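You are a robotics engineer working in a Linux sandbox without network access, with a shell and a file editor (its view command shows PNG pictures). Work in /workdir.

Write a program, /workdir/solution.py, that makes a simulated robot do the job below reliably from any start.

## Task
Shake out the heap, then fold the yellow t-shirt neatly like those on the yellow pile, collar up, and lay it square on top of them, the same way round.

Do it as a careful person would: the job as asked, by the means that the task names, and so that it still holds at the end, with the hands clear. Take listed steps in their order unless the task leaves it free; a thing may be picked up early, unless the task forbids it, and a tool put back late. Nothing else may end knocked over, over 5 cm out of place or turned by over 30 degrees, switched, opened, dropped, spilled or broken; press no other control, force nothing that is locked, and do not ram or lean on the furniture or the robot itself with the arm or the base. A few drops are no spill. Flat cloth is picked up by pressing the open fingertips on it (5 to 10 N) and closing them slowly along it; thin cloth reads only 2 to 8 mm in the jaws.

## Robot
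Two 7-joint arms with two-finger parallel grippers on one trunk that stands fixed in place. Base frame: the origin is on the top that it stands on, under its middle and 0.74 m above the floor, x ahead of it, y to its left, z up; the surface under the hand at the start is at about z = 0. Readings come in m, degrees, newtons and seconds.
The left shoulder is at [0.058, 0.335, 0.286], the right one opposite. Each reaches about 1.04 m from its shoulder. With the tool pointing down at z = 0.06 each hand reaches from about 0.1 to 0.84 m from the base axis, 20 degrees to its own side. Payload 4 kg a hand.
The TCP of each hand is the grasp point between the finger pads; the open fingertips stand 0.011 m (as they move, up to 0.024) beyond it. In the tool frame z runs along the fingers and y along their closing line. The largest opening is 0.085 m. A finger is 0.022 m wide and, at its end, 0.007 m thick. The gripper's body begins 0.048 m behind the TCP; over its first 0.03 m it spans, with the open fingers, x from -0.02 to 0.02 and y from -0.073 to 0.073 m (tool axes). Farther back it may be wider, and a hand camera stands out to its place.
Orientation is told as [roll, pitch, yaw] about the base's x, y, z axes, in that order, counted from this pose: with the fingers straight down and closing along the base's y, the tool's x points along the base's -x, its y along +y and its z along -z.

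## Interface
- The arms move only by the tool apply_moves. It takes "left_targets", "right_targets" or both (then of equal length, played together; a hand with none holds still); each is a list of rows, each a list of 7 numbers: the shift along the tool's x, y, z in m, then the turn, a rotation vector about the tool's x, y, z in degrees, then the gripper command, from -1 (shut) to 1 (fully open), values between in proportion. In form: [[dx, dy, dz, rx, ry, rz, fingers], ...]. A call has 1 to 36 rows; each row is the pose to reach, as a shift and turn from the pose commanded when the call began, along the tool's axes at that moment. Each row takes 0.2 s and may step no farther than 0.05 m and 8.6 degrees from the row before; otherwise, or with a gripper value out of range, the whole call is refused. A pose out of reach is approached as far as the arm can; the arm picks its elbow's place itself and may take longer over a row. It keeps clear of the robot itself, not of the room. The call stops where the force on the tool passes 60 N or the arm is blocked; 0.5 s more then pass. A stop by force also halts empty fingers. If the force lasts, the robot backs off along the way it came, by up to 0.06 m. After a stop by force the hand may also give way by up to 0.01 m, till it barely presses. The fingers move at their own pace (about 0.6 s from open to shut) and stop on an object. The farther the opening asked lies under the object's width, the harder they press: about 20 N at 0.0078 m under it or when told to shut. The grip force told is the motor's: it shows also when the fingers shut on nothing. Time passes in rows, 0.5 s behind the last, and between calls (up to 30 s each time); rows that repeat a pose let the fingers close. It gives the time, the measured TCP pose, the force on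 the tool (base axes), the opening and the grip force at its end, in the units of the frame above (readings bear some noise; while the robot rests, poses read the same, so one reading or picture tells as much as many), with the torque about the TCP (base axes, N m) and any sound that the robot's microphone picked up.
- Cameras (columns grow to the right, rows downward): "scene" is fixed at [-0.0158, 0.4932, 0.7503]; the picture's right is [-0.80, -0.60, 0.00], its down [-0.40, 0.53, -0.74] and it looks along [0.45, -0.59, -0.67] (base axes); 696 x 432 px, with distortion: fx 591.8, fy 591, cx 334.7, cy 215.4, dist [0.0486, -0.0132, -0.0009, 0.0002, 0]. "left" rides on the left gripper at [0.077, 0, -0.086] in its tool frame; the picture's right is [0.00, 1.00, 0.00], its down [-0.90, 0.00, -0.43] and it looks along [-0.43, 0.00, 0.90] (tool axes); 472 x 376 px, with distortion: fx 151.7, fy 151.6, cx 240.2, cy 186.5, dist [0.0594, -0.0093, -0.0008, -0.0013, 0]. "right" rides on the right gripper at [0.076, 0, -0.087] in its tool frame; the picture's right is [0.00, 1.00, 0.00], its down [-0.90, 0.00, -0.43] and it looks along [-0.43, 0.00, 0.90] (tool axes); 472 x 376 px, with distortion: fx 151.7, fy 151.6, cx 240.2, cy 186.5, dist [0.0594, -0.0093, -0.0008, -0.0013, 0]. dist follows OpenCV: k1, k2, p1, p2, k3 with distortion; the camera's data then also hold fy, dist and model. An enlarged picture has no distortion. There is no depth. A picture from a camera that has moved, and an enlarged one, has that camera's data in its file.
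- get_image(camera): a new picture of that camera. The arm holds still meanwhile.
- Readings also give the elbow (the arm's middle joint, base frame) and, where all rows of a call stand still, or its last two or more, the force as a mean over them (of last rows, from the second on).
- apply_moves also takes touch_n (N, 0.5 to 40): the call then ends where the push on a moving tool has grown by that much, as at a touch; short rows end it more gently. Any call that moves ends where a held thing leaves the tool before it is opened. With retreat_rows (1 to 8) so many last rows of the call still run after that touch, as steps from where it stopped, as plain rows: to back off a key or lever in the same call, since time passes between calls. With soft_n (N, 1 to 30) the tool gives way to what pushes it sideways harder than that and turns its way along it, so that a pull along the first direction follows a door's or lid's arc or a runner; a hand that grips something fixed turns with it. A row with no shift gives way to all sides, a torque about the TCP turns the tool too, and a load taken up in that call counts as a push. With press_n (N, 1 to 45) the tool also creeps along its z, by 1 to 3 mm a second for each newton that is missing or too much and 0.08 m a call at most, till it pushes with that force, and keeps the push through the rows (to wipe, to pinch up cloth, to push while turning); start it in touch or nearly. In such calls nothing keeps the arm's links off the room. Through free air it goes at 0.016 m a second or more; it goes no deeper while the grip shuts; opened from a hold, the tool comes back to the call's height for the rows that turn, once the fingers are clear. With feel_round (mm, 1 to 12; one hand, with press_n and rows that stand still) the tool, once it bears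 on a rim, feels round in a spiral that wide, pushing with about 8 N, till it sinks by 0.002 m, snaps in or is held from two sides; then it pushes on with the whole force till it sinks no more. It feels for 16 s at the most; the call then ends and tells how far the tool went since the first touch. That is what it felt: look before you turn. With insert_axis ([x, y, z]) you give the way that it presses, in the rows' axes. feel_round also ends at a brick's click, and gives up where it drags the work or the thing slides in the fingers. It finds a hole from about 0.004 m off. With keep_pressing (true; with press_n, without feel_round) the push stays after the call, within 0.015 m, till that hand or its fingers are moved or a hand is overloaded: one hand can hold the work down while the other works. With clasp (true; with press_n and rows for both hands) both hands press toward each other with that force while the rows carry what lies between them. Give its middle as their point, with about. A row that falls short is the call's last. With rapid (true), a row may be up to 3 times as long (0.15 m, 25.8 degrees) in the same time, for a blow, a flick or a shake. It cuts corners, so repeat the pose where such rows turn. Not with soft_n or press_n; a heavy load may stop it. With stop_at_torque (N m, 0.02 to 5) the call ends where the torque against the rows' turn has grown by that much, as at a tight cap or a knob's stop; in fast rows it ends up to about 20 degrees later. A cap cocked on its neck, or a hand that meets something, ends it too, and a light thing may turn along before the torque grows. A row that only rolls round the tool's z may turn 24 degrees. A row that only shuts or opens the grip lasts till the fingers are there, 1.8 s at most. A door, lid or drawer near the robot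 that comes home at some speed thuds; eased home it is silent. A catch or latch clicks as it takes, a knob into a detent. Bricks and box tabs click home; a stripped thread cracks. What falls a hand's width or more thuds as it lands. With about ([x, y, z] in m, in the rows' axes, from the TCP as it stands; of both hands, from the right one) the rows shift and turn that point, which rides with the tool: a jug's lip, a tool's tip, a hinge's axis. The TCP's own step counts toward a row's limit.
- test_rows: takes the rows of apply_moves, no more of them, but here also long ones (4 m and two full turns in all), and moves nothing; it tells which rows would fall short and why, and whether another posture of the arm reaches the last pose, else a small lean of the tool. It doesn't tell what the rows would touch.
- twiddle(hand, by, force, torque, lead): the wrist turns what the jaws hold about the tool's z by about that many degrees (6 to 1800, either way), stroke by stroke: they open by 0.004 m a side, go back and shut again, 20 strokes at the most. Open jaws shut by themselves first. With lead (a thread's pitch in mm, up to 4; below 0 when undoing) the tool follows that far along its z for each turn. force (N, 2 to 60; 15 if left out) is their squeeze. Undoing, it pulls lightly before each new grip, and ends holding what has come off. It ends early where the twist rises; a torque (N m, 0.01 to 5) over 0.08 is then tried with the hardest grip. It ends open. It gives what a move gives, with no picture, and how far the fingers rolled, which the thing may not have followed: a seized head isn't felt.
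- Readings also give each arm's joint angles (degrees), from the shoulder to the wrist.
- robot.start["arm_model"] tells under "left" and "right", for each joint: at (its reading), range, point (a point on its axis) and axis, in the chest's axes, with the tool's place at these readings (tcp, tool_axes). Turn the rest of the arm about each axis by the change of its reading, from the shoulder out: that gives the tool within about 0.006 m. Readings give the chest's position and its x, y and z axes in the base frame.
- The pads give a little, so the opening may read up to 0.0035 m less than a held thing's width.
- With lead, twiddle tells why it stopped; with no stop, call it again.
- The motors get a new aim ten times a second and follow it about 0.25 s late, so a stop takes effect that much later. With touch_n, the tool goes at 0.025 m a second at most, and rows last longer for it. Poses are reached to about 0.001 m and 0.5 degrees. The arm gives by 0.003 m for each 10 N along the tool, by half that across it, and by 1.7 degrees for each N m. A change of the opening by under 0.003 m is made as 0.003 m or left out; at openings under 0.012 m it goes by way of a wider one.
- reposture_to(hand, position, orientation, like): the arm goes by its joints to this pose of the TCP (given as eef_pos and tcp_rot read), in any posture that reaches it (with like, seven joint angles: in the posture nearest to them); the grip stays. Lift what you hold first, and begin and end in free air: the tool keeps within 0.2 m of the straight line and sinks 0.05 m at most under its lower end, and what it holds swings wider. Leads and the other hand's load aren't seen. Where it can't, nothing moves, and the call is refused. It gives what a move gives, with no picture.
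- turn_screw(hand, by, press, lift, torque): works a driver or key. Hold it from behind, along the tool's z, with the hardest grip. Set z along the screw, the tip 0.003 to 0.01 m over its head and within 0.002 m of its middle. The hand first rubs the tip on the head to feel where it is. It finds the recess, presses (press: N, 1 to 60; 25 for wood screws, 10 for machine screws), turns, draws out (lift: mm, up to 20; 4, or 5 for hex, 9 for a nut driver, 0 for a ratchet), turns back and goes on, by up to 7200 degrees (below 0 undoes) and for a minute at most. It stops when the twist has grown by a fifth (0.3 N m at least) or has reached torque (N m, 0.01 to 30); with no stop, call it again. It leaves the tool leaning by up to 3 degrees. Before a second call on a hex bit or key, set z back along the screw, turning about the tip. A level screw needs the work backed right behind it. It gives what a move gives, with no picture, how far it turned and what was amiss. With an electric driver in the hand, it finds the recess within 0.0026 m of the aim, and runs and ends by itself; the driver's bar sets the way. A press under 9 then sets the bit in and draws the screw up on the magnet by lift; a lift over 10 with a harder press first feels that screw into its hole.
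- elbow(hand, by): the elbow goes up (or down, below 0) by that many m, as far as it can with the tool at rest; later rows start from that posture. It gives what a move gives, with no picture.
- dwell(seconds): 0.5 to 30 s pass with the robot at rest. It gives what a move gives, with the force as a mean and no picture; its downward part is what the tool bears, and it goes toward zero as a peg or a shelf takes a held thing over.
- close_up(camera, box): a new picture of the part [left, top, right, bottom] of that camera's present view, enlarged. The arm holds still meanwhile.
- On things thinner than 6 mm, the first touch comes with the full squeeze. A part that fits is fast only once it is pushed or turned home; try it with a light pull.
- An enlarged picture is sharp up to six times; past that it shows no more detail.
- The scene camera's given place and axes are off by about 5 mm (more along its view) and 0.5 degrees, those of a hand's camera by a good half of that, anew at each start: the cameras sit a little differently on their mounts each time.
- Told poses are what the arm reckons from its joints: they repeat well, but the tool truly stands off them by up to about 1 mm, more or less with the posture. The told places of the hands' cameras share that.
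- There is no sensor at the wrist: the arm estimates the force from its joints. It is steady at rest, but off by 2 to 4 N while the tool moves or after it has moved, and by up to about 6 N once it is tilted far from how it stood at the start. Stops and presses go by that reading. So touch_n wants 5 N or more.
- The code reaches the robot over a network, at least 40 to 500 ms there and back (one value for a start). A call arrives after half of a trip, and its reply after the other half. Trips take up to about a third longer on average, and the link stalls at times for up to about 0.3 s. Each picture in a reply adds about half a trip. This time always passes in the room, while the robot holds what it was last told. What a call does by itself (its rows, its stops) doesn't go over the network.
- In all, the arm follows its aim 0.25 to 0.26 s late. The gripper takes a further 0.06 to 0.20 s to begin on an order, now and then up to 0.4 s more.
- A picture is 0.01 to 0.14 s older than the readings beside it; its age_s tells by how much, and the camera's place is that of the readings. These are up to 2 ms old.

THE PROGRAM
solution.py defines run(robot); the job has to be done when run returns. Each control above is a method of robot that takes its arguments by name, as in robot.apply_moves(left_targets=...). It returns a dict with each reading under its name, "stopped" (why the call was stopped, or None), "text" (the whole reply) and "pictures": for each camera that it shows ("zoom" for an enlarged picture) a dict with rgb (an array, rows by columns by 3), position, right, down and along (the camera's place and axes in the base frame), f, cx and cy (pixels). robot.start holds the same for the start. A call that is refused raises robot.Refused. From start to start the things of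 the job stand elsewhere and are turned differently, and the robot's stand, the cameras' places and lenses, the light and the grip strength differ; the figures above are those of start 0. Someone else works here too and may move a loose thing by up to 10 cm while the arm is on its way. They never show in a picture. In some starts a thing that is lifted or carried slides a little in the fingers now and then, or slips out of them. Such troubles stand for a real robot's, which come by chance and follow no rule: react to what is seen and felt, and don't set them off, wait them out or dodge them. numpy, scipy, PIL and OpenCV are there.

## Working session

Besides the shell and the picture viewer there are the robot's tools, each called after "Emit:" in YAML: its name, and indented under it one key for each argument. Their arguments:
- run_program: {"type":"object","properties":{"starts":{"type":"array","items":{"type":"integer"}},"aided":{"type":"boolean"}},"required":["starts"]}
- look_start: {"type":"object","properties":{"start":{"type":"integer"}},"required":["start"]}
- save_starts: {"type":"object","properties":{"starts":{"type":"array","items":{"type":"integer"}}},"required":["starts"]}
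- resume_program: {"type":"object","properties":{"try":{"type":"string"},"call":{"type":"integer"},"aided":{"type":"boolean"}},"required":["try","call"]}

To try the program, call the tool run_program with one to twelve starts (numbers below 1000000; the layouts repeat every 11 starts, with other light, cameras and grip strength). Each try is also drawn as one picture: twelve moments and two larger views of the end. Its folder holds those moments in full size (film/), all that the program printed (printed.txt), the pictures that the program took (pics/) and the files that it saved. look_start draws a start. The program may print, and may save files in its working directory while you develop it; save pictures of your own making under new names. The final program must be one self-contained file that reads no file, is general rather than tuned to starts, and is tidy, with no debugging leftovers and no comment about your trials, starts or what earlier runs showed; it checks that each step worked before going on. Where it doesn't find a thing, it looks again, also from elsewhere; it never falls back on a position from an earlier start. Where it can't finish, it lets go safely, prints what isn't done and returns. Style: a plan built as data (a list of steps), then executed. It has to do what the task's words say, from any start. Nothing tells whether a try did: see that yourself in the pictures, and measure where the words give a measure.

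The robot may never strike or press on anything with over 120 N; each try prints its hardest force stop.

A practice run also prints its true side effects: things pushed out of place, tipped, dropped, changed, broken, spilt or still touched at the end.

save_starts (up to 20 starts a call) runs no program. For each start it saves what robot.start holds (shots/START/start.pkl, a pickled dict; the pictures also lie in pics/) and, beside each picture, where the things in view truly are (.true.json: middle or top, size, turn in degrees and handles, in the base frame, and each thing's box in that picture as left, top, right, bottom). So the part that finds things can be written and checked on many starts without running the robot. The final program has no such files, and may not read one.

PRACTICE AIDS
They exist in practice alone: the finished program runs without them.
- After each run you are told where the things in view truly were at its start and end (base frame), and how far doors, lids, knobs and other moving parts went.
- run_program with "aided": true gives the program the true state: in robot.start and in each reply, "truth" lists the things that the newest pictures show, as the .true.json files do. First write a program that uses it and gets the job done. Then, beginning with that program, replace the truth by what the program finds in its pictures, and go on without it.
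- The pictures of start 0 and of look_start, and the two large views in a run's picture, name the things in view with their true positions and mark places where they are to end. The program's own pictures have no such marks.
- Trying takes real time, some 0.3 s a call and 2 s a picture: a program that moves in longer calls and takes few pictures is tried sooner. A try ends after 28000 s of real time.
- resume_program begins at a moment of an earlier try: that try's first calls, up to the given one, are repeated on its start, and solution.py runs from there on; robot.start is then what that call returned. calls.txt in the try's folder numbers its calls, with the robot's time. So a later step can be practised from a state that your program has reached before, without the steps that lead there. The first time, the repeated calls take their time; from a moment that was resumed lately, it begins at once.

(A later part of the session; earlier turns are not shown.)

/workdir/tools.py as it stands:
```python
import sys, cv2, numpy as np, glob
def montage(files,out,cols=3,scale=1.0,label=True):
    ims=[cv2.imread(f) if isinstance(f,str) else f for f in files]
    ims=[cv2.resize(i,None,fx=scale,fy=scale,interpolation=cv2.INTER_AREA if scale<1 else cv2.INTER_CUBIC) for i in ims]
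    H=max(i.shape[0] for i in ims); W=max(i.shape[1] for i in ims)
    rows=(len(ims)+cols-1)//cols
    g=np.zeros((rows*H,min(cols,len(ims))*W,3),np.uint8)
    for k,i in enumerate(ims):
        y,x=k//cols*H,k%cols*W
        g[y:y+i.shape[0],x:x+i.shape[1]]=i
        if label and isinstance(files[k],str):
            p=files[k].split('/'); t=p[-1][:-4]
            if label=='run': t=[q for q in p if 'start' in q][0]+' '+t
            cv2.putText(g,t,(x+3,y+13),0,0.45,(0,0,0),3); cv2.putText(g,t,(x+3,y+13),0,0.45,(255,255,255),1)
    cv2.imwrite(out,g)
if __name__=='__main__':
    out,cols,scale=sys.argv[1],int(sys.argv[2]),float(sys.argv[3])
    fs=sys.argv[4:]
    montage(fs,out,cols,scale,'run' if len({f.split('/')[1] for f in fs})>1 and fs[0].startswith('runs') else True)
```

```bash
cd /workdir; cat src/f_haul.py src/g_layout.py
```

```text
# ---------------------------------------------------------------- moving cloth, as data

# How to take cloth: the way out over its edge (None if any will do), the fingers' opening, their
# lean toward the cloth, their height, how still the inner finger stays, and their push in N.
Grip = namedtuple("Grip", "outward opening lean floor still press", defaults=(None, 0.04, 0, 0.0, 0.6, 7))
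# A place on the way of the gripped points, with the turn of the cloth since it was taken.
Stop = namedtuple("Stop", "points z turn lean slack", defaults=(0, (0, 0), CARRYING))
# Where and how to take cloth; way(points, hands) gives the stops that take it up and lay it down.
# On the way it may be stretched to a span.
Haul = namedtuple("Haul", "points grip way hands span", defaults=(None, None))
Hold = namedtuple("Hold", "cost hands yaws")

BITE = 0.03                          # cloth taken into the fingers at an edge
FOLD_LINE = 0.088                    # the side folds, from the middle of the shirt
STRIP_GRIP = 0.065                   # the two grips on the folded strip, likewise
BUNDLE_BITE = 0.046
HEM_SPAN, TIP_SPAN = 0.275, 0.41     # between the hands when they lay the hem, or two far tips
TIP_LINE = 0.125                     # where far tips are laid, ahead of the middle of a place


def route_of(stops, hold):
    """The hands' aims at the stops; a hand whose yaw is None turns as suits its arm."""
    return [{hand: aim(xy, z, natural_yaw(hand, xy) if yaw is None else yaw + stop.turn,
                       stop.slack, stop.lean)
             for hand, yaw, xy, z in zip(hold.hands, hold.yaws, stop.points, stop.z * vec(1, 1))}
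            for stop in stops]


def taking(points, grip):
    """The stop at which the open fingers stand on the cloth, the inner one on its point."""
    if grip.outward is None:
        return Stop(points, grip.floor + 0.007, slack=PLUCKING)
    sine = np.sin(np.radians(grip.lean))
    return Stop(points + grip.outward * grip.opening / 2,
                grip.floor + 0.005 + (grip.opening / 2 + 0.007) * sine,
                lean=-grip.outward * grip.lean, slack=PINCHING)


def aside(hand):
    return aim(vec(0.27, 0.38 * SIDES[hand]), 0.38, 180, LOOSE)


def best_hold(haul, room):
    """The hands and yaws that do a haul with the least strain."""
    points, grip = haul.points, haul.grip
    holds = [Hold(1e4, None, None)]
    for hands in [haul.hands] if haul.hands else itertools.permutations((0, 1), len(points)):
        if len(hands) == 2 and abs(crossing(*points[list(hands)])) > 115:
            continue
        up, down = haul.way(points, hands)
        stops = [taking(points, grip)] + up[1:] + down
        hanging = np.concatenate([stop.points for stop in stops])
        brushing = ((excess(0.08 - MAP.sample(room.from_tall, hanging)) / 0.01) ** 2).sum()
        choices = [[None]] * len(hands)
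        if grip.outward is not None:
            for k, hand in enumerate(hands):
                naturals = vec(*(natural_yaw(hand, stop.points[k]) - stop.turn for stop in stops))
                yaws = wrapped(bearing(grip.outward) + SIDES * 90, naturals.mean())
                twists = abs(yaws[:, None] - naturals).max(1)
                choices[k] = yaws[twists <= max(twists.min(), 150)]
        for yaws in itertools.product(*choices):
            route = route_of(stops, Hold(0, hands, yaws))
            aims = [[stage.get(hand) or aside(hand) for hand in (0, 1)] for stage in route]
            holds.append(Hold(fit_path(aims, partial(strain, room=room), 0.3)[1] + brushing, hands, yaws))
    return min(holds, key=lambda hold: hold.cost)


def span_of(points):
    return length(points[0] - points[1])


def widened(stops, span):
    """The stops with their two points set a span apart."""
    return [stop._replace(points=stop.points.mean(0) + unit(stop.points - stop.points.mean(0)) * span / 2)
            for stop in stops]


def uncrossed(points, hands):
    """Two points in the order in which the hands reach them without crossing."""
    return points if abs(crossing(*points[list(hands)])) < 90 else points[::-1]


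def swing(start, end, z, hands, lean=vec(0, 0)):
    """Stops that carry two points to two others, turning so that the arms do not cross."""
    middles = vec(start.mean(0), end.mean(0))
    lines = vec(start[0] - start[1], end[0] - end[1])
    crossed = vec(*(crossing(*points[list(hands)]) for points in (start, end)))
    naturals = bearing(lines) - crossed
    turn = crossed[1] - crossed[0] + wrapped(naturals[1] - naturals[0])
    count = int(abs(turn) / 30) + 1
    stops = []
    for part in np.arange(1, count + 1) / count:
        share = vec(1 - part, part)
        half = toward(bearing(lines[0]) + turn * part) * (share @ length(lines)) / 2
        stops.append(Stop(share @ middles + SIDES[:, None] * half, z, turn * part, lean * part))
    return stops


def lifting(points, inward, z):
    """Stops that peel cloth off the table until it hangs, moving a little toward its middle."""
    return [Stop(points + inward * 0.4, z * 0.4), Stop(points + inward * 0.9, z)]


def laying(points, inward, depth, floor, turn, drag=0.03, leans=(0, 15, 32)):
    """Stops that lay hanging cloth down, so that it trails inward from the points."""
    return [Stop(points + inward * (depth + drag), floor + depth, turn, inward * leans[0]),
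            Stop(points + inward * depth * 0.35, floor + depth * 0.3, turn, inward * leans[1]),
            Stop(points, floor + 0.012, turn, inward * leans[2], LAYING)]


def trailing(point, grip, zone, side, depth):
    """The haul that lifts the shirt by one point and lays it across the zone as a strip."""
    end, inward = zone.at(0.07, vec(side * (depth / 2 - 0.04))), across(toward(zone.angle)) * -side

    def way(points, hands):
        return ([Stop(points, 0.2), Stop(points, depth), Stop(zone.at(0.04, vec(0)), depth)],
                laying(end, inward, depth - 0.08, 0.0, 0))
    return Haul(point[None], grip, way)


def spreading(points, grip, centre, ends, goal, depth, hands, longest):
    """The haul that lifts the shirt by two points and lays it down in a goal.

    ends(hands) gives the points at which the hands are to end if the cloth lets them part so far.
    """
    def way(start, order):
        end, z = ends(order), depth + 0.04
        inward = goal.centre - end.mean(0)
        span = np.clip(span_of(start) - 0.01, 0.17, span_of(end) - 0.02)
        up = lifting(start, centre - start.mean(0), z)
        up += swing(up[-1].points, widened([Stop(end + inward, z)], span)[0].points, z, order)
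        return up, laying(end, unit(inward), depth, 0.0, up[-1].turn)
    return Haul(points, grip, way, hands, longest)


def by_tips(points, centre, zone):
    ends = zone.at(TIP_LINE, SIDES * TIP_SPAN / 2)
    return spreading(points, Grip(), centre, partial(uncrossed, ends), zone, 0.32, None, 0.45)


def by_hem(points, shirt, goal, hands, flip):
    ends = goal.at(0.012 - HALF_LENGTH, (-SIDES if flip else SIDES) * HEM_SPAN / 2)
    grip = Grip(-toward(shirt.angle), 0.036)
    return spreading(points, grip, shirt.centre, lambda _: ends, goal, 0.39, hands, HEM_SPAN)


def folding(points, grip, crease, floor):
    """The haul that turns a flap over, in an arc about a line through the point crease."""
    def way(start, hands):
        reach = (start - crease) @ grip.outward
        stops = []
        for part in np.linspace(0, 1, 7)[1:]:
            gone = (1 - np.cos(np.pi * part)) / 2
            z = (floor + 0.004) * gone + 0.85 * reach * np.sin(np.pi * part)
            stops.append(Stop(start - 2 * gone * reach[:, None] * grip.outward, z, 0,
                              grip.outward * 36 * part, LAYING))
        return stops[:3], stops[3:]
    return Haul(points, grip, way)


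def side_fold(shirt, side, cuff):
    outward = across(toward(shirt.angle)) * side
    points = vec(shirt.at(0.018 - HALF_LENGTH, side * HALF_WIDTH), cuff) - outward * BITE
    return folding(points, Grip(outward, 0.036), shirt.at(0, side * FOLD_LINE), 0.008)


def half_fold(shirt):
    return folding(shirt.at(BITE - HALF_LENGTH, SIDES * STRIP_GRIP), Grip(-toward(shirt.angle)),
                   shirt.at(-0.012), 0.016)


def transfer(collar, pile, depth=0.165):
    """The haul that takes a folded shirt by its collar end, turns it over and lays it on the pile."""
    grip = Grip(toward(collar.angle), 0.054, 18, still=0.25)
    back, z = -toward(pile.angle), PILE_TOP + depth + 0.05

    def way(start, hands):
        end = pile.at(PILE_SIZE[0] / 2 - 0.03, -SIDES * span_of(start) / 2)
        up = lifting(start, -grip.outward * depth / 2, z)
        up += swing(up[-1].points, end, z, hands, back * 40)
        down = laying(end, back, depth, PILE_TOP + 0.01, up[-1].turn, 0.0, (50, 45, 40))
        return up + [down[0]._replace(z=z)], down
    return Haul(collar.at(-BUNDLE_BITE, SIDES * STRIP_GRIP), grip, way)


# ---------------------------------------------------------------- where to work

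class Layout:
    """Chooses where and which way round the shirt is to lie."""

    EXTRA_LAY = 12                   # the cost of taking it up by the hem once more
    # Points on one half of a shirt's rim, and within it.
    RIM = vec((-0.195, 0.05), (-0.195, 0.1), (-0.195, 0.146), (-0.14, 0.146), (-0.08, 0.146),
              (-0.02, 0.146), (0.025, 0.19), (0.1, 0.225), (0.135, 0.17), (0.16, 0.12),
              (0.195, 0.05), (-0.1, 0.04), (0.05, 0.04))
    # Where the two hands pass while they open it, and while they lay it by the hem and fold it.
    OPENING = [((ahead, left), (ahead, -left))
               for ahead, left in ((-0.2, 0.22), (-0.08, 0.205), (0.02, 0.205), (0.125, 0.205), (-0.18, 0.13))]
    FOLDING = ([((ahead, left), (ahead, -left))
                for ahead, left in ((-0.18, 0.13), (0.22, 0.13), (-0.18, 0.065), (0.17, 0.065))]
               + [((-0.18, side * hem), (0.07, side * cuff))
                  for side in SIDES for hem, cuff in ((0.13, 0.205), (0.05, 0))])

    def __init__(self, room, pile):
        self.room, self.pile = room, pile
        self.zone = min(self.candidates(self.OPENING, 8), key=self.opening)
        self.places = self.candidates(self.FOLDING, 18)
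        cramping = np.concatenate([self.cramping(place) for place in self.places])
        self.holding = np.array([self.hem_holds(place, place) for place in self.places])
        # What is still to pay from each place, lying face down (0) or face up (1).
        self.rest = np.array([(self.finishing(place), 1e4) for place in self.places])
        for _ in range(2):
            for face in (0, 1):
                again = self.holding + [self.onward(order ^ face)[0] for order in (0, 1)]
                self.rest[:, face] = np.minimum(self.rest[:, face],
                                                again.min(1) + cramping + self.EXTRA_LAY)

    def candidates(self, passes, count):
        """The places that look best by a rough reckoning, at most one for each direction."""
        ticks = np.arange(0.2, 0.66, 0.01), np.arange(-0.4, 0.41, 0.01)
        centres = np.stack(np.meshgrid(*ticks), -1).reshape(-1, 2)
        ranked = []
        for angle in range(0, 360, 15):
            effort = self.cramping(Place(centres, angle)) + self.reaching(Place(centres, angle), passes)
            ranked.append((effort.min(), Place(centres[effort.argmin()], angle)))
        ranked.sort(key=lambda entry: entry[0])
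        return [place for effort, place in ranked[:count] if effort < 3 * ranked[0][0] + 60]

    def cramping(self, place):
        """The cost of a shirt's nearness to other things, above all to the pile."""
        cost = 0
        for (ahead, left), side in itertools.product(self.RIM, SIDES):
            xy = np.atleast_2d(place.at(ahead, side * left))
            from_pile = (abs(self.pile.local(xy)) - PILE_SIZE / 2).max(-1)
            cost = cost + ((excess(0.025 - MAP.sample(self.room.from_clutter, xy)) / 0.014) ** 2
                           + (excess(0.035 - from_pile) / 0.012) ** 2)
        return cost

    def reaching(self, place, passes):
        """A rough cost of the hands' passing pairs of points in a place."""
        def one(hand, xy):
            reach = length(xy - SHOULDERS[hand, :2])
            tall = np.minimum(MAP.sample(self.room.from_tall, xy),
                              MAP.sample(self.room.from_walls, xy) + 0.03)
            return ((excess(reach - 0.62) / 0.06) ** 2 + (excess(0.32 - reach) / 0.05) ** 2
                    + (excess(0.15 - tall) / 0.04) ** 2 + (excess(0.1 - tall) / 0.01) ** 2
                    + (excess(0.13 - trunk_distance(raised(xy, 0.08))) / 0.025) ** 2)

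        def both(left, right):
            return one(0, left) + one(1, right) + (excess(abs(crossing(left, right)) - 60) / 20) ** 2

        return sum(np.minimum(both(place.at(*a), place.at(*b)), both(place.at(*b), place.at(*a)))
                   for a, b in passes)

    def opening(self, zone):
        """The cost of working a shirt open in a zone."""
        tips = by_tips(zone.at(TIP_LINE, SIDES * TIP_SPAN / 2), zone.centre, zone)
        return (2 * self.cramping(zone).item() + best_hold(tips, self.room).cost
                + min(self.hem_holds(zone, zone)) / 2 + (zone.centre[1] / 0.09) ** 2)

    def hem_holds(self, shirt, goal):
        """The costs of laying a shirt in a goal by its hem, in either order of the hands."""
        points = shirt.at(0.026 - HALF_LENGTH, SIDES * 0.13)
        return [best_hold(by_hem(points, shirt, goal, hands, False), self.room).cost
                for hands in ((0, 1), (1, 0))]

    def finishing(self, shirt):
        """The cost of folding a shirt that lies face down, and of taking it to the pile."""
        hauls = [side_fold(shirt, side, shirt.at(0.075, side * 0.228)) for side in SIDES]
        hauls += [half_fold(shirt), transfer(Place(shirt.at(0.185), shirt.angle), self.pile)]
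        return self.cramping(shirt).item() + sum(best_hold(haul, self.room).cost for haul in hauls)

    def onward(self, order, known=True):
        """The cost, place and face of the best lay, holding the hem as one face down is held in an order."""
        rest = self.rest if known else self.rest.mean(1, keepdims=True)
        costs = self.holding[:, [order, 1 - order]] + rest
        index, face = np.unravel_index(costs.argmin(), costs.shape)
        return costs.min(), self.places[index], face

    def next_lay(self, shirt, face):
        """The cost, goal, hands and flip of the best lay by the hem. The face may be unknown (None)."""
        choices = []
        for order, cost in enumerate(self.hem_holds(shirt, shirt)):
            rest, goal, new_face = self.onward(order ^ (face or 0), face is not None)
            choices.append((cost / 2 + rest, goal, (order, 1 - order), new_face != (face or 0)))
        return min(choices, key=lambda choice: choice[0])

    def suits(self, shirt):
        """Whether a shirt that lies face down may as well be folded where it is."""
        return self.finishing(shirt) < 1.2 * self.next_lay(shirt, 0)[0] + self.EXTRA_LAY
```

```bash
cd /workdir; cat src/h_handle.py src/i_job.py; cat hooks.py dev_main.py
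```

```text
# ---------------------------------------------------------------- moving cloth, by hand

class Handler(Arms):
    """Looks at cloth, takes it, stretches and shakes it and lets it go."""

    THINNEST = 0.0012                # the least opening that tells of cloth in the fingers
    TAUT = 4.5                       # the pull of stretched cloth on both hands together, in N

    def travel(self, goals, opening=None, clear=0.13):
        """Rises, crosses over and comes down at {hand: aim}. A hand without an aim stands aside."""
        route = [{}, {}, {}, {}]
        for hand, now in enumerate(self.poses()):
            goal = goals.get(hand) or aside(hand)
            up, over = (vec(*pose[:2], max(pose[2], clear), *pose[3:]) for pose in (now, goal.pose))
            aims = (Aim(up, CARRYING), Aim((up + over) / 2, LOOSE),
                    Aim(over, np.maximum(goal.slack, CARRYING)), goal)
            for stage, one in zip(route, aims):
                stage[hand] = one
        self.go(route, opening=opening)

    def viewpoint(self, target, distance):
        """The hand and pose from which a camera looks best at a point on the table."""
        now, choices = self.poses(), []
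        for hand, tilt, turn in itertools.product((0, 1), (0, -12, 12, 24, 36), range(-90, 91, 30)):
            lean = unit(target - SHOULDERS[hand, :2]) * tilt
            pose = vec(0, 0, 0, natural_yaw(hand, target) + turn, *lean)
            axes = tool_axes(pose)
            pose[:3] = raised(target, 0) - axes[2] * (distance - 0.11) - axes[0] * 0.05
            pair = np.array([pose if other == hand else aside(other).pose for other in (0, 1)])
            cost = ((strain(pair, self.room) ** 2).sum() + (tilt / 15) ** 2
                    + abs(pose[3] - now[hand, 3]) / 150)
            choices.append((cost, hand, pose))
        return min(choices, key=lambda choice: choice[0])[1:]

    def close_up(self, hand, target, radius):
        picture = self.picture(hand)
        ring = raised(target + toward(np.arange(0, 360, 30)) * radius, 0.02)
        column, row, _ = project(picture, ring)
        height, width = picture["rgb"].shape[:2]
        box = np.clip((column.min(), row.min(), column.max(), row.max()), 0, (width, height) * 2)
        reply = self.robot.close_up(camera=HANDS[hand], box=box.astype(int).tolist())
        return reply["pictures"]["zoom"]

    def look(self, target, radius, z, pile=None):
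        """The outline of the yellow thing about a point; looks again until it is all in view."""
        outline = None
        for _ in range(3):
            hand, pose = self.viewpoint(target, min(0.56, 0.2 + 1.35 * radius))
            self.travel({hand: Aim(pose, VIEWING)})
            self.untwist()
            outline = find_outline(self.close_up(hand, target, radius), target, z, radius + 0.1, pile)
            if outline and outline.whole:
                break
            target, radius = (outline.centre, radius + 0.04) if outline else (target, radius + 0.1)
        if not outline:
            raise Trouble("no yellow cloth is in view")
        return outline

    def openings(self, hands, opening):
        return np.where(np.isin((0, 1), hands), opening, self.opening)

    def check_hold(self, hands):
        if min(self.width(hand) for hand in hands) < self.THINNEST:
            raise Trouble("a hand holds no cloth")

    def take(self, points, grip, hold):
        """Presses the open fingers on the cloth and shuts them. Gives the gripped points."""
        self.travel(route_of([taking(points, grip)], hold)[0], self.openings(hold.hands, grip.opening))
        start, shift = self.poses(), np.zeros((2, 6))
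        shift[:, :2] = 0.2 * tool_axes(start)[:, 1, :2] if grip.outward is None else -grip.outward * grip.still
        shift[:, 2] = -np.sin(np.radians(grip.lean))
        shares = [0, 0, 0, 0, 0.2, 0.4, 0.6, 0.8, 1, 1, 1]
        self.play([start + shift * share * grip.opening / 2 for share in shares],
                  [self.openings(hold.hands, grip.opening * (1 - share)) for share in shares],
                  hold.hands, **({"press_n": grip.press} if grip.press else {}))
        self.check_hold(hold.hands)
        return self.gripped(hold)

    def gripped(self, hold):
        return self.poses()[list(hold.hands), :2]

    def carry(self, stops, hold, **options):
        self.go(route_of(stops, hold), **options)
        self.check_hold(hold.hands)

    def stretch(self, longest):
        """Draws the hands apart until the cloth between them is taut. Gives the span to keep."""
        step, line = longest / 25, unit(np.subtract(*self.poses()[:, :3]))
        slack = (self.force(1) - self.force(0)) @ line
        for _ in range(16):
            poses = self.poses()
            span = length(np.subtract(*poses[:, :3]))
            if span > longest - step / 2 or (self.force(1) - self.force(0)) @ line - slack > self.TAUT:
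                break
            poses[:, :3] += SIDES[:, None] * line * step / 2
            self.go([{hand: Aim(pose, LAYING) for hand, pose in enumerate(poses)}], rest=1)
        return span - step / 2

    def shake(self, hands):
        """Jerks the cloth: up and down in one hand, to and fro between two."""
        start, strokes = self.poses(), np.zeros((2, 2, 6))
        strokes[:, hands, 2] = -0.08 if len(hands) == 1 else -0.03
        if len(hands) == 2:
            strokes[..., :2] = 0.07 * SIDES[:, None, None] * across(unit(np.subtract(*start[:, :2])))
        stroke = strokes[(strain(start + strokes, self.room) ** 2).sum(-1).argmin()]
        self.play([start + stroke * share for share in (1, 0, 1, 0, 1, 0, 0)], hands=hands, rapid=True)
        self.check_hold(hands)

    def let_go(self, hands, opening=0.03):
        """Opens with the lower finger at rest, and draws the fingers out along their length."""
        start = self.poses()
        _, closing, forward = np.moveaxis(tool_axes(start), 1, 0)
        upper = np.c_[closing * np.clip(closing[:, 2:] * 5, -1, 1) * opening / 2, np.zeros((2, 3))]
        self.play([start + upper * share for share in (0.5, 1, 1)], self.openings(hands, opening), hands)
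        back = start + upper - np.c_[forward * 0.04, np.zeros((2, 3))]
        self.go([{hand: Aim(back[hand] + vec(0, 0, z, 0, 0, 0), slack) for hand in hands}
                 for z, slack in ((0.004, LAYING), (0.06, CARRYING))], speed=0.6)


# ---------------------------------------------------------------- the job

# Where the hands look round from: x, distance from the middle, turn and forward lean.
STATIONS = ((0.3, 0.24, 120, 0), (0.3, 0.24, 50, 0), (0.3, 0.26, 0, 26), (0.3, 0.17, 0, 26),
            (0.23, 0.215, 0, 26))
EASY, HARDEST = 70, 900              # costs of holds


class Job:
    """What is known of the room and the shirt, and the steps that change it."""

    def __init__(self, robot):
        self.arms = Handler(robot)
        self.pile = self.layout = None
        self.centre = None           # where the shirt is thought to be
        self.left_at = None          # the points at which it was last let go
        self.shirt = None            # its place, once it lies flat
        self.outline = None          # and its outline then

    def survey(self):
        arms = self.arms
        start, pictures = arms.poses(), []
        arms.go([{hand: aim(pose[:2], max(pose[2], 0.34), pose[3], CARRYING)
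                  for hand, pose in enumerate(start)}])
        for x, y, turn, lean in STATIONS:
            arms.go([{hand: aim(vec(x, y * SIDES[hand]), 0.43, 180 + np.sign(start[hand, 3] - 180) * turn,
                                (0.01, 10, 8, 8), (lean, 0)) for hand in (0, 1)}])
            pictures += [arms.picture(hand) for hand in (0, 1)]
        things = yellow_things(pictures)
        points = np.concatenate([surface_points(pictures[4 + hand::2]) for hand in (0, 1)])
        arms.room = Room(pictures, points, np.any(things, 0))
        for thing in things[:2]:
            outline = arms.look(MAP.xy[thing].mean(0), 0.17, 0.03)
            pile = as_pile(outline)
            if pile:
                self.pile = pile
            else:
                self.centre = outline.centre
        if self.pile is None or self.centre is None:
            raise Trouble("the pile and the heap were not both found")
        arms.room.set_pile(self.pile)
        self.layout = Layout(arms.room, self.pile)

    def look(self, radius=0.29, z=0.005):
        outline = self.arms.look(self.centre, radius, z, self.pile)
        self.centre = outline.centre
        return outline

    def take(self, *choices):
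        """Takes hold for the easiest haul of the first list of hauls that has an easy one.

        Gives the haul, the hold, and the stops that take the cloth up and lay it down.
        """
        tried = []
        for hauls in choices:
            tried += [(best_hold(haul, self.arms.room), haul) for haul in hauls]
            hold, haul = min(tried, key=lambda pair: pair[0].cost)
            if hold.cost < EASY:
                break
        if hold.cost > HARDEST:
            raise Trouble("the cloth lies where the hands cannot take it")
        return (haul, hold, *haul.way(self.arms.take(haul.points, haul.grip, hold), hold.hands))

    def lift_and_lay(self, *choices):
        """Lifts the shirt, stretches it if two hands hold it, shakes it and lays it down again."""
        arms = self.arms
        haul, hold, up, down = self.take(*choices)
        self.centre = up[-1].points.mean(0)
        arms.carry(up, hold)
        if haul.span:
            down = widened(down, min(arms.stretch(haul.span), span_of(down[0].points)))
        arms.shake(hold.hands)
        arms.carry(down, hold)
        self.left_at = arms.gripped(hold)
        self.centre = (down[0].points + down[-1].points).mean(0) / 2
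        arms.let_go(hold.hands)

    def by_one(self, points, grip=Grip(), depth=0.5):
        return [trailing(point, grip, self.layout.zone, side, depth) for point in points for side in SIDES]

    def shake_out(self):
        for floor in (0.033, 0.02, 0.008):
            try:
                self.lift_and_lay(self.by_one([self.centre], Grip(opening=0.055, floor=floor, press=0), 0.45))
                return
            except Trouble:
                self.put_down()
                self.look(0.2, 0.03)
        raise Trouble("the heap was not caught")

    def spread(self):
        """Works the shirt open until it lies flat and face down where it can be folded."""
        laid, areas = False, []
        for _ in range(12):
            outline = self.look()
            place = find_hem(outline)
            far = outline.inside(outline.farthest(length(outline.edge - self.left_at.mean(0))))
            if place:
                face = face_of(outline, place)
                if face == 0 and laid and self.layout.suits(place):
                    self.shirt, self.outline = place, outline
                    return
                _, goal, hands, flip = self.layout.next_lay(place, face)
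                self.lift_and_lay([by_hem(hem_corners(outline, place), place, goal, hands, flip)])
                laid, areas = True, []
                continue
            laid = False
            areas = areas + [outline.area] if len(self.left_at) == 2 else [outline.area]
            tips = vec(*(outline.inside(tip) for tip in next_tips(outline, self.left_at)))
            bunched = len(self.left_at) == 1 and span_of(tips) < 0.39
            stuck = len(areas) > 2 and areas[-1] < 1.08 * areas[-3]
            if bunched or stuck:
                self.lift_and_lay(self.by_one([far]), self.by_one(tips))
            else:
                self.lift_and_lay([by_tips(tips, outline.centre, self.layout.zone)], self.by_one(tips))
        raise Trouble("the shirt did not come open")

    def fold(self, haul):
        _, hold, up, down = self.take([haul])
        self.arms.carry(up + down, hold, speed=0.6, rest=1)
        self.arms.let_go(hold.hands)

    def fold_side(self, side):
        self.fold(side_fold(self.shirt, side, cuff_of(self.outline, self.shirt, side)))
        self.look(0.25)

    def fold_in_half(self):
        self.fold(half_fold(self.shirt))
        self.centre = self.shirt.at(0.1)

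    def find_pile_again(self):
        pile = as_pile(self.arms.look(self.pile.centre, 0.15, 0.03))
        if not pile:
            raise Trouble("the pile is not to be seen")
        self.pile = pile
        self.arms.room.set_pile(pile)

    def lay_on_pile(self):
        arms, shirt = self.arms, self.shirt
        outline = self.look(0.17, 0.012)
        middle = np.median(extent(outline, shirt, 1, np.linspace(0.03, 0.14, 7)).mean(1))
        end = extent(outline, shirt, 0, middle + SIDES * STRIP_GRIP)[:, 1].mean()
        _, hold, up, down = self.take([transfer(Place(shirt.at(end, middle), shirt.angle), self.pile)])
        arms.carry(up + down[:1], hold, rest=3)
        arms.carry(down[1:], hold, speed=0.55)
        arms.let_go(hold.hands, 0.04)
        arms.look(self.pile.centre, 0.17, 0.06)

    def put_down(self):
        """Lays what the hands still hold on the free table, and opens them."""
        arms = self.arms
        hands = tuple(hand for hand in (0, 1)
                      if arms.opening[hand] == 0 and arms.width(hand) >= arms.THINNEST)
        with contextlib.suppress(Trouble, arms.robot.Refused):
            if hands and arms.poses()[hands, 2].max() > 0.03:
                hold = Hold(0, hands, arms.poses()[hands, 3])
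                points = arms.gripped(hold)
                ends = points - points.mean(0) + self.layout.zone.centre
                arms.go(route_of([Stop(points, 0.35), Stop(ends, 0.35), Stop(ends, 0.06)], hold))
                self.centre, self.left_at = ends.mean(0), ends[:1]
        with contextlib.suppress(Trouble, arms.robot.Refused):
            arms.let_go(tuple(hand for hand in (0, 1) if arms.opening[hand] == 0) or (0, 1))


# A step, and the step to go back to if it fails.
Step = namedtuple("Step", "name action arguments fallback")
SURVEY, SHAKE, SPREAD = "find the pile and the heap", "shake out the heap", "spread the shirt face down"
PLAN = [
    Step(SURVEY, Job.survey, (), SURVEY),
    Step(SHAKE, Job.shake_out, (), SHAKE),
    Step(SPREAD, Job.spread, (), SPREAD),
    Step("fold in one side", Job.fold_side, (1,), SPREAD),
    Step("fold in the other side", Job.fold_side, (-1,), SPREAD),
    Step("fold the hem up to the collar", Job.fold_in_half, (), SPREAD),
    Step("find the pile again", Job.find_pile_again, (), "find the pile again"),
    Step("lay the shirt on the pile", Job.lay_on_pile, (), SPREAD),
]
SETBACKS = 3                         # failed steps after which the job is given up


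def run(robot):
    job, names, index, setbacks = Job(robot), [step.name for step in PLAN], 0, 0
    while index < len(PLAN):
        step = PLAN[index]
        try:
            step.action(job, *step.arguments)
            index += 1
        except (Trouble, robot.Refused) as trouble:
            job.put_down()
            setbacks += 1
            if setbacks == SETBACKS:
                print(f"Not done: {', '.join(names[index:])} ({trouble}).")
                return
            index = names.index(step.fallback)
"""development logging around core"""
import os,re,time,numpy as np,cv2,pickle
import core
START=int((re.findall(r'start(\d+)',os.getcwd()) or [0])[0])
T0=time.time(); LIMIT=[1e9]
def log(*a):
    with open('log.txt','a') as f: print(*a,file=f)
def R(v,n=3): return np.round(np.asarray(v,float),n).tolist()
class Spy:
    def __init__(s,robot): s.r=robot; s.start=robot.start; s.Refused=robot.Refused; s.n=0; s.truth=None
    def __getattr__(s,name):
        def call(**kw):
            if time.time()-T0>LIMIT[0]: raise SystemError('dev time cap')
            t=time.time(); a=getattr(s.r,name)(**kw); s.n+=1
            if 'left_eef_pos' in a:
                extra=[l for l in a['text'].split('\n') if not re.match(r'(time_s|left_|right_|chest|left joints|right joints|stops so)',l) and l]
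                rows=len(kw.get('left_targets') or kw.get('right_targets') or [])
                log(f'  #{s.n}',name[:5],rows,{k:v for k,v in kw.items() if 'targets' not in k} or '',f"t{a['time_s']} ({time.time()-t:.0f}s)",extra or '',*[f"{h[0]} {R(a[h+'_eef_pos'])} F{[round(v) for v in a[h+'_wrist_force']]} w{a[h+'_gripper_width']} J{[round(v) for v in a[h+'_joint angles']]} e{a[h+'_elbow'][2]:.2f} |".replace(', ',',') for h in core.HANDS])
            for t in a.get('truth',[]):
                if t['name']=='yellow t-shirt' and name=='close_up': s.truth=t; log(f'  #{s.n} truth',t['own_corners'],t['neck'],t['lies_open'],t['top_z'])
            return a
        return call
import functools
from core import *
STATE={'n':0,'outline':None,'marks':[],'label':''}
def draw():
    o=STATE['outline']
    if o is None: return
    g=o.grid; rgb,_=g.view(o.picture,STATE.get('z',0.005)); im=rgb[...,::-1].copy()
    px=lambda xy:tuple(int(round(v)) for v in g.index(np.asarray(xy)[:2])[::-1])
    for xy,col in STATE['marks']: cv2.circle(im,px(xy),3,col,1)
    c=np.round(g.index(o.centre)).astype(int); h=min(150,int(g.half/g.cell)); im=cv2.copyMakeBorder(im,h,h,h,h,0)[c[0]:c[0]+2*h,c[1]:c[1]+2*h]
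    im=cv2.resize(np.ascontiguousarray(im[::-1,::-1]),(300,300),interpolation=cv2.INTER_CUBIC)
    t=f"{START}.{STATE['n']} {STATE['label']}"; cv2.putText(im,t,(2,14),0,0.5,(0,0,0),3); cv2.putText(im,t,(2,14),0,0.5,(255,255,255),1)
    cv2.imwrite(f"v{STATE['n']:02d}.png",im)
def fmt(v):
    if isinstance(v,Place): return f'P({R(v.centre)},{v.angle:.0f})'
    if isinstance(v,np.ndarray): return str(R(v))
    if isinstance(v,(tuple,list)): return '('+','.join(map(fmt,v))+')'
    if isinstance(v,float): return f'{v:.3f}'
    if isinstance(v,Outline): return f'O({R(v.centre)},{v.area:.4f},{v.whole})'
    return str(v)[:40]
def trace(owner,name,before=None,after=None,quiet=False):
    f=getattr(owner,name)
    @functools.wraps(f)
    def g(*a,**k):
        if before: before(*a,**k)
        if not quiet and isinstance(owner,type): log('>',name,*[fmt(v) for v in a[1:]],k or '')
        try: r=f(*a,**k)
        except Exception as e:
            if not getattr(e,'told',0): log('!',name,repr(e)); e.told=1; STATE['label']+=' !'+str(e)[:14]; draw()
            raise
        if after: after(r,*a,**k)
        if not quiet and r is not None: log('<',name,fmt(r))
        return r
    setattr(owner,name,g)
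NAMES=np.repeat('far near bend+ bend- twist tw cross apartL apartR trunk floor'.split(),[2,2,2,2,2,2,1,20,20,32,28]).tolist()+(['clutter']*16+['tall']*16+['wall']*16)*2
def install():
    def looked(o,arms,target,radius,z,*a,**k):
        STATE.update(n=STATE['n']+1,outline=o,marks=[],label='',z=z); t=getattr(arms.robot,'truth',None)
        if t: STATE['marks']=[(p,(0,0,255)) for p in t['own_corners'][:2]]+[(p,(0,200,0)) for p in t['own_corners'][2:]]+[(t['neck'],(255,255,255))]
        draw(); pickle.dump((o.picture,target,radius,z,t),open(f"o{STATE['n']:02d}.pkl",'wb'))
    def taking(arms,points,grip,hold):
        STATE['marks']+=[(p,(255,0,0)) for p in points]
        STATE['label']+=' '+('one' if len(points)==1 else 'tips' if grip.outward is None else 'edge')+f'{hold.cost:.0f}'; draw()
    fit=core.fit_path
    def fit2(aims,straining,stiffness=1.0):
        path,c=fit(aims,straining,stiffness)
        if stiffness==1.0:
            s=strain(path,straining.keywords['room']); k,i=np.unravel_index(s.argmax(),s.shape)
            if s.max()>1.5: log('  strain',round(s.max(),1),NAMES[i],i,'at',k,'of',len(path),R(path[k],2))
        return path,c
    core.fit_path=fit2
    def ran(steps,arms,path):
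        if steps<len(path)-1:
            el,ang=arms.joints.along(arms.angles(),path); s=strain(path,arms.room,el)[steps+1]; i=s.argmax()
            log('  drift',steps,'of',len(path)-1,round(s.max(),1),NAMES[i],i,R(ang[steps+1],0))
    trace(Handler,'look',after=looked); trace(Handler,'take',before=taking); trace(Handler,'stretch'); trace(Arms,'clear_run',after=ran,quiet=True)
    for n in ('check_hold',): trace(Handler,n,quiet=True)
    for n in ('follow','go','play'): trace(Arms,n,quiet=True)
    trace(Job,'put_down'); trace(Job,'take',quiet=True)
    for n in ('find_hem','face_of','as_pile','cuff_of','neckline_contrast'): trace(core,n)
    trace(Layout,'suits'); trace(Layout,'next_lay')
    def surveyed(r,job): pickle.dump((job.arms.room,job.pile,job.centre,job.layout),open('room.pkl','wb')); log('zone',fmt(job.layout.zone))
    trace(Job,'survey',after=surveyed,quiet=True)
    for i,st in enumerate(core.PLAN):
        def act(job,*a,st=st):
            log('== STEP',st.name,'t',job.arms.reading['time_s'])
            try: getattr(job,st.action.__name__)(*a)
            except Exception as e: log('!! STEP',st.name,repr(e)); print('!!',st.name[:12],str(e)[:60]); raise
        core.PLAN[i]=st._replace(action=act)
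import sys; sys.path.insert(0,'/workdir')
import core, hooks, traceback
hooks.install(); hooks.LIMIT[0]=45*60
def run(robot):
    try: core.run(hooks.Spy(robot))
    except Exception as e: hooks.log(traceback.format_exc()); print('CRASH',repr(e)[:80])
```

```bash
cd /workdir; cat strip.py; for k in 58 60 63 65 62 64; do echo "=== $k"; grep -n -E '^!|^== ' runs/019_start$k/log.txt | cut -c1-200; done
```

```text
"""strip.py RUN [maxcols] [scale] [starts...] : one row of annotated looks per start"""
import sys,glob,cv2,numpy as np
run=sys.argv[1]; cols=int(sys.argv[2]); sc=float(sys.argv[3]); first=int(sys.argv[4]); ds=sorted(glob.glob(f'runs/{run}_start*'))
if len(sys.argv)>5: ds=[d for d in ds if d.split('start')[1] in sys.argv[5:]]
ims=[]
for d in ds:
    fs=sorted(glob.glob(d+'/v*.png')); ims+=[cv2.imread(f) for f in (fs[first:] if first<0 else fs[first-1:])]
from tools import montage
montage(ims,'tmp/m.png',cols,sc)
=== 58
1:== STEP find the pile and the heap t 0.0
27:== STEP shake out the heap t 27.1
37:== STEP spread the shirt face down t 71.9
111:! play Trouble('stopped in row 6 (left hand): the arm was blocked (arm near the other arm); the commanded pose is now the measured one')
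112:!! STEP spread the shirt face down Trouble('stopped in row 6 (left hand): the arm was blocked (arm near the other arm); the commanded pose is now the measured one')
117:== STEP spread the shirt face down t 196.6
187:! play Trouble('stopped in row 5 (left hand): the arm was blocked (arm near the other arm); the commanded pose is now the measured one')
188:!! STEP spread the shirt face down Trouble('stopped in row 5 (left hand): the arm was blocked (arm near the other arm); the commanded pose is now the measured one')
194:== STEP spread the shirt face down t 325.7
264:! play Trouble('stopped in row 6 (left hand): the arm was blocked (arm near the other arm); the commanded pose is now the measured one')
265:!! STEP spread the shirt face down Trouble('stopped in row 6 (left hand): the arm was blocked (arm near the other arm); the commanded pose is now the measured one')
=== 60
1:== STEP find the pile and the heap t 0.0
62:== STEP shake out the heap t 59.0
72:== STEP spread the shirt face down t 97.9
266:! play Refused('row 1 steps farther than a row can; nothing moved')
267:!! STEP spread the shirt face down Refused('row 1 steps farther than a row can; nothing moved')
284:! go Trouble('a hand fell short')
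299:== STEP spread the shirt face down t 323.9
582:! play Trouble('stopped in row 19 (right hand): the arm was blocked (hand on something outside); the commanded pose is now the measured one')
583:!! STEP spread the shirt face down Trouble('stopped in row 19 (right hand): the arm was blocked (hand on something outside); the commanded pose is now the measured one')
587:== STEP spread the shirt face down t 594.9
621:== STEP fold in one side t 631.8
634:== STEP fold in the other side t 653.1
639:! check_hold Trouble('a hand holds no cloth')
640:!! STEP fold in the other side Trouble('a hand holds no cloth')
=== 63
1:== STEP find the pile and the heap t 0.0
28:== STEP shake out the heap t 24.4
38:== STEP spread the shirt face down t 63.4
241:! go Trouble('there is no clear way for the arms')
242:!! STEP spread the shirt face down Trouble('there is no clear way for the arms')
246:== STEP spread the shirt face down t 321.2
258:! go Trouble('there is no clear way for the arms')
259:!! STEP spread the shirt face down Trouble('there is no clear way for the arms')
263:== STEP spread the shirt face down t 325.7
275:! go Trouble('there is no clear way for the arms')
276:!! STEP spread the shirt face down Trouble('there is no clear way for the arms')
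=== 65
1:== STEP find the pile and the heap t 0.0
27:== STEP shake out the heap t 25.5
37:== STEP spread the shirt face down t 64.4
100:! go Trouble('a hand fell short')
101:!! STEP spread the shirt face down Trouble('a hand fell short')
108:! go Trouble('there is no clear way for the arms')
112:== STEP spread the shirt face down t 180.2
126:! go Trouble('a hand fell short')
127:!! STEP spread the shirt face down Trouble('a hand fell short')
132:== STEP spread the shirt face down t 202.1
144:! go Trouble('a hand fell short')
145:!! STEP spread the shirt face down Trouble('a hand fell short')
=== 62
1:== STEP find the pile and the heap t 0.0
26:== STEP shake out the heap t 34.5
36:== STEP spread the shirt face down t 78.8
194:!! STEP spread the shirt face down Trouble('the shirt did not come open')
199:== STEP spread the shirt face down t 456.2
317:! play SystemError('dev time cap')
318:!! STEP spread the shirt face down SystemError('dev time cap')
=== 64
1:== STEP find the pile and the heap t 0.0
22:== STEP shake out the heap t 25.3
32:== STEP spread the shirt face down t 66.8
297:!! STEP spread the shirt face down Trouble('the shirt did not come open')
303:== STEP spread the shirt face down t 479.1
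513:! play SystemError('dev time cap')
514:!! STEP spread the shirt face down SystemError('dev time cap')
```

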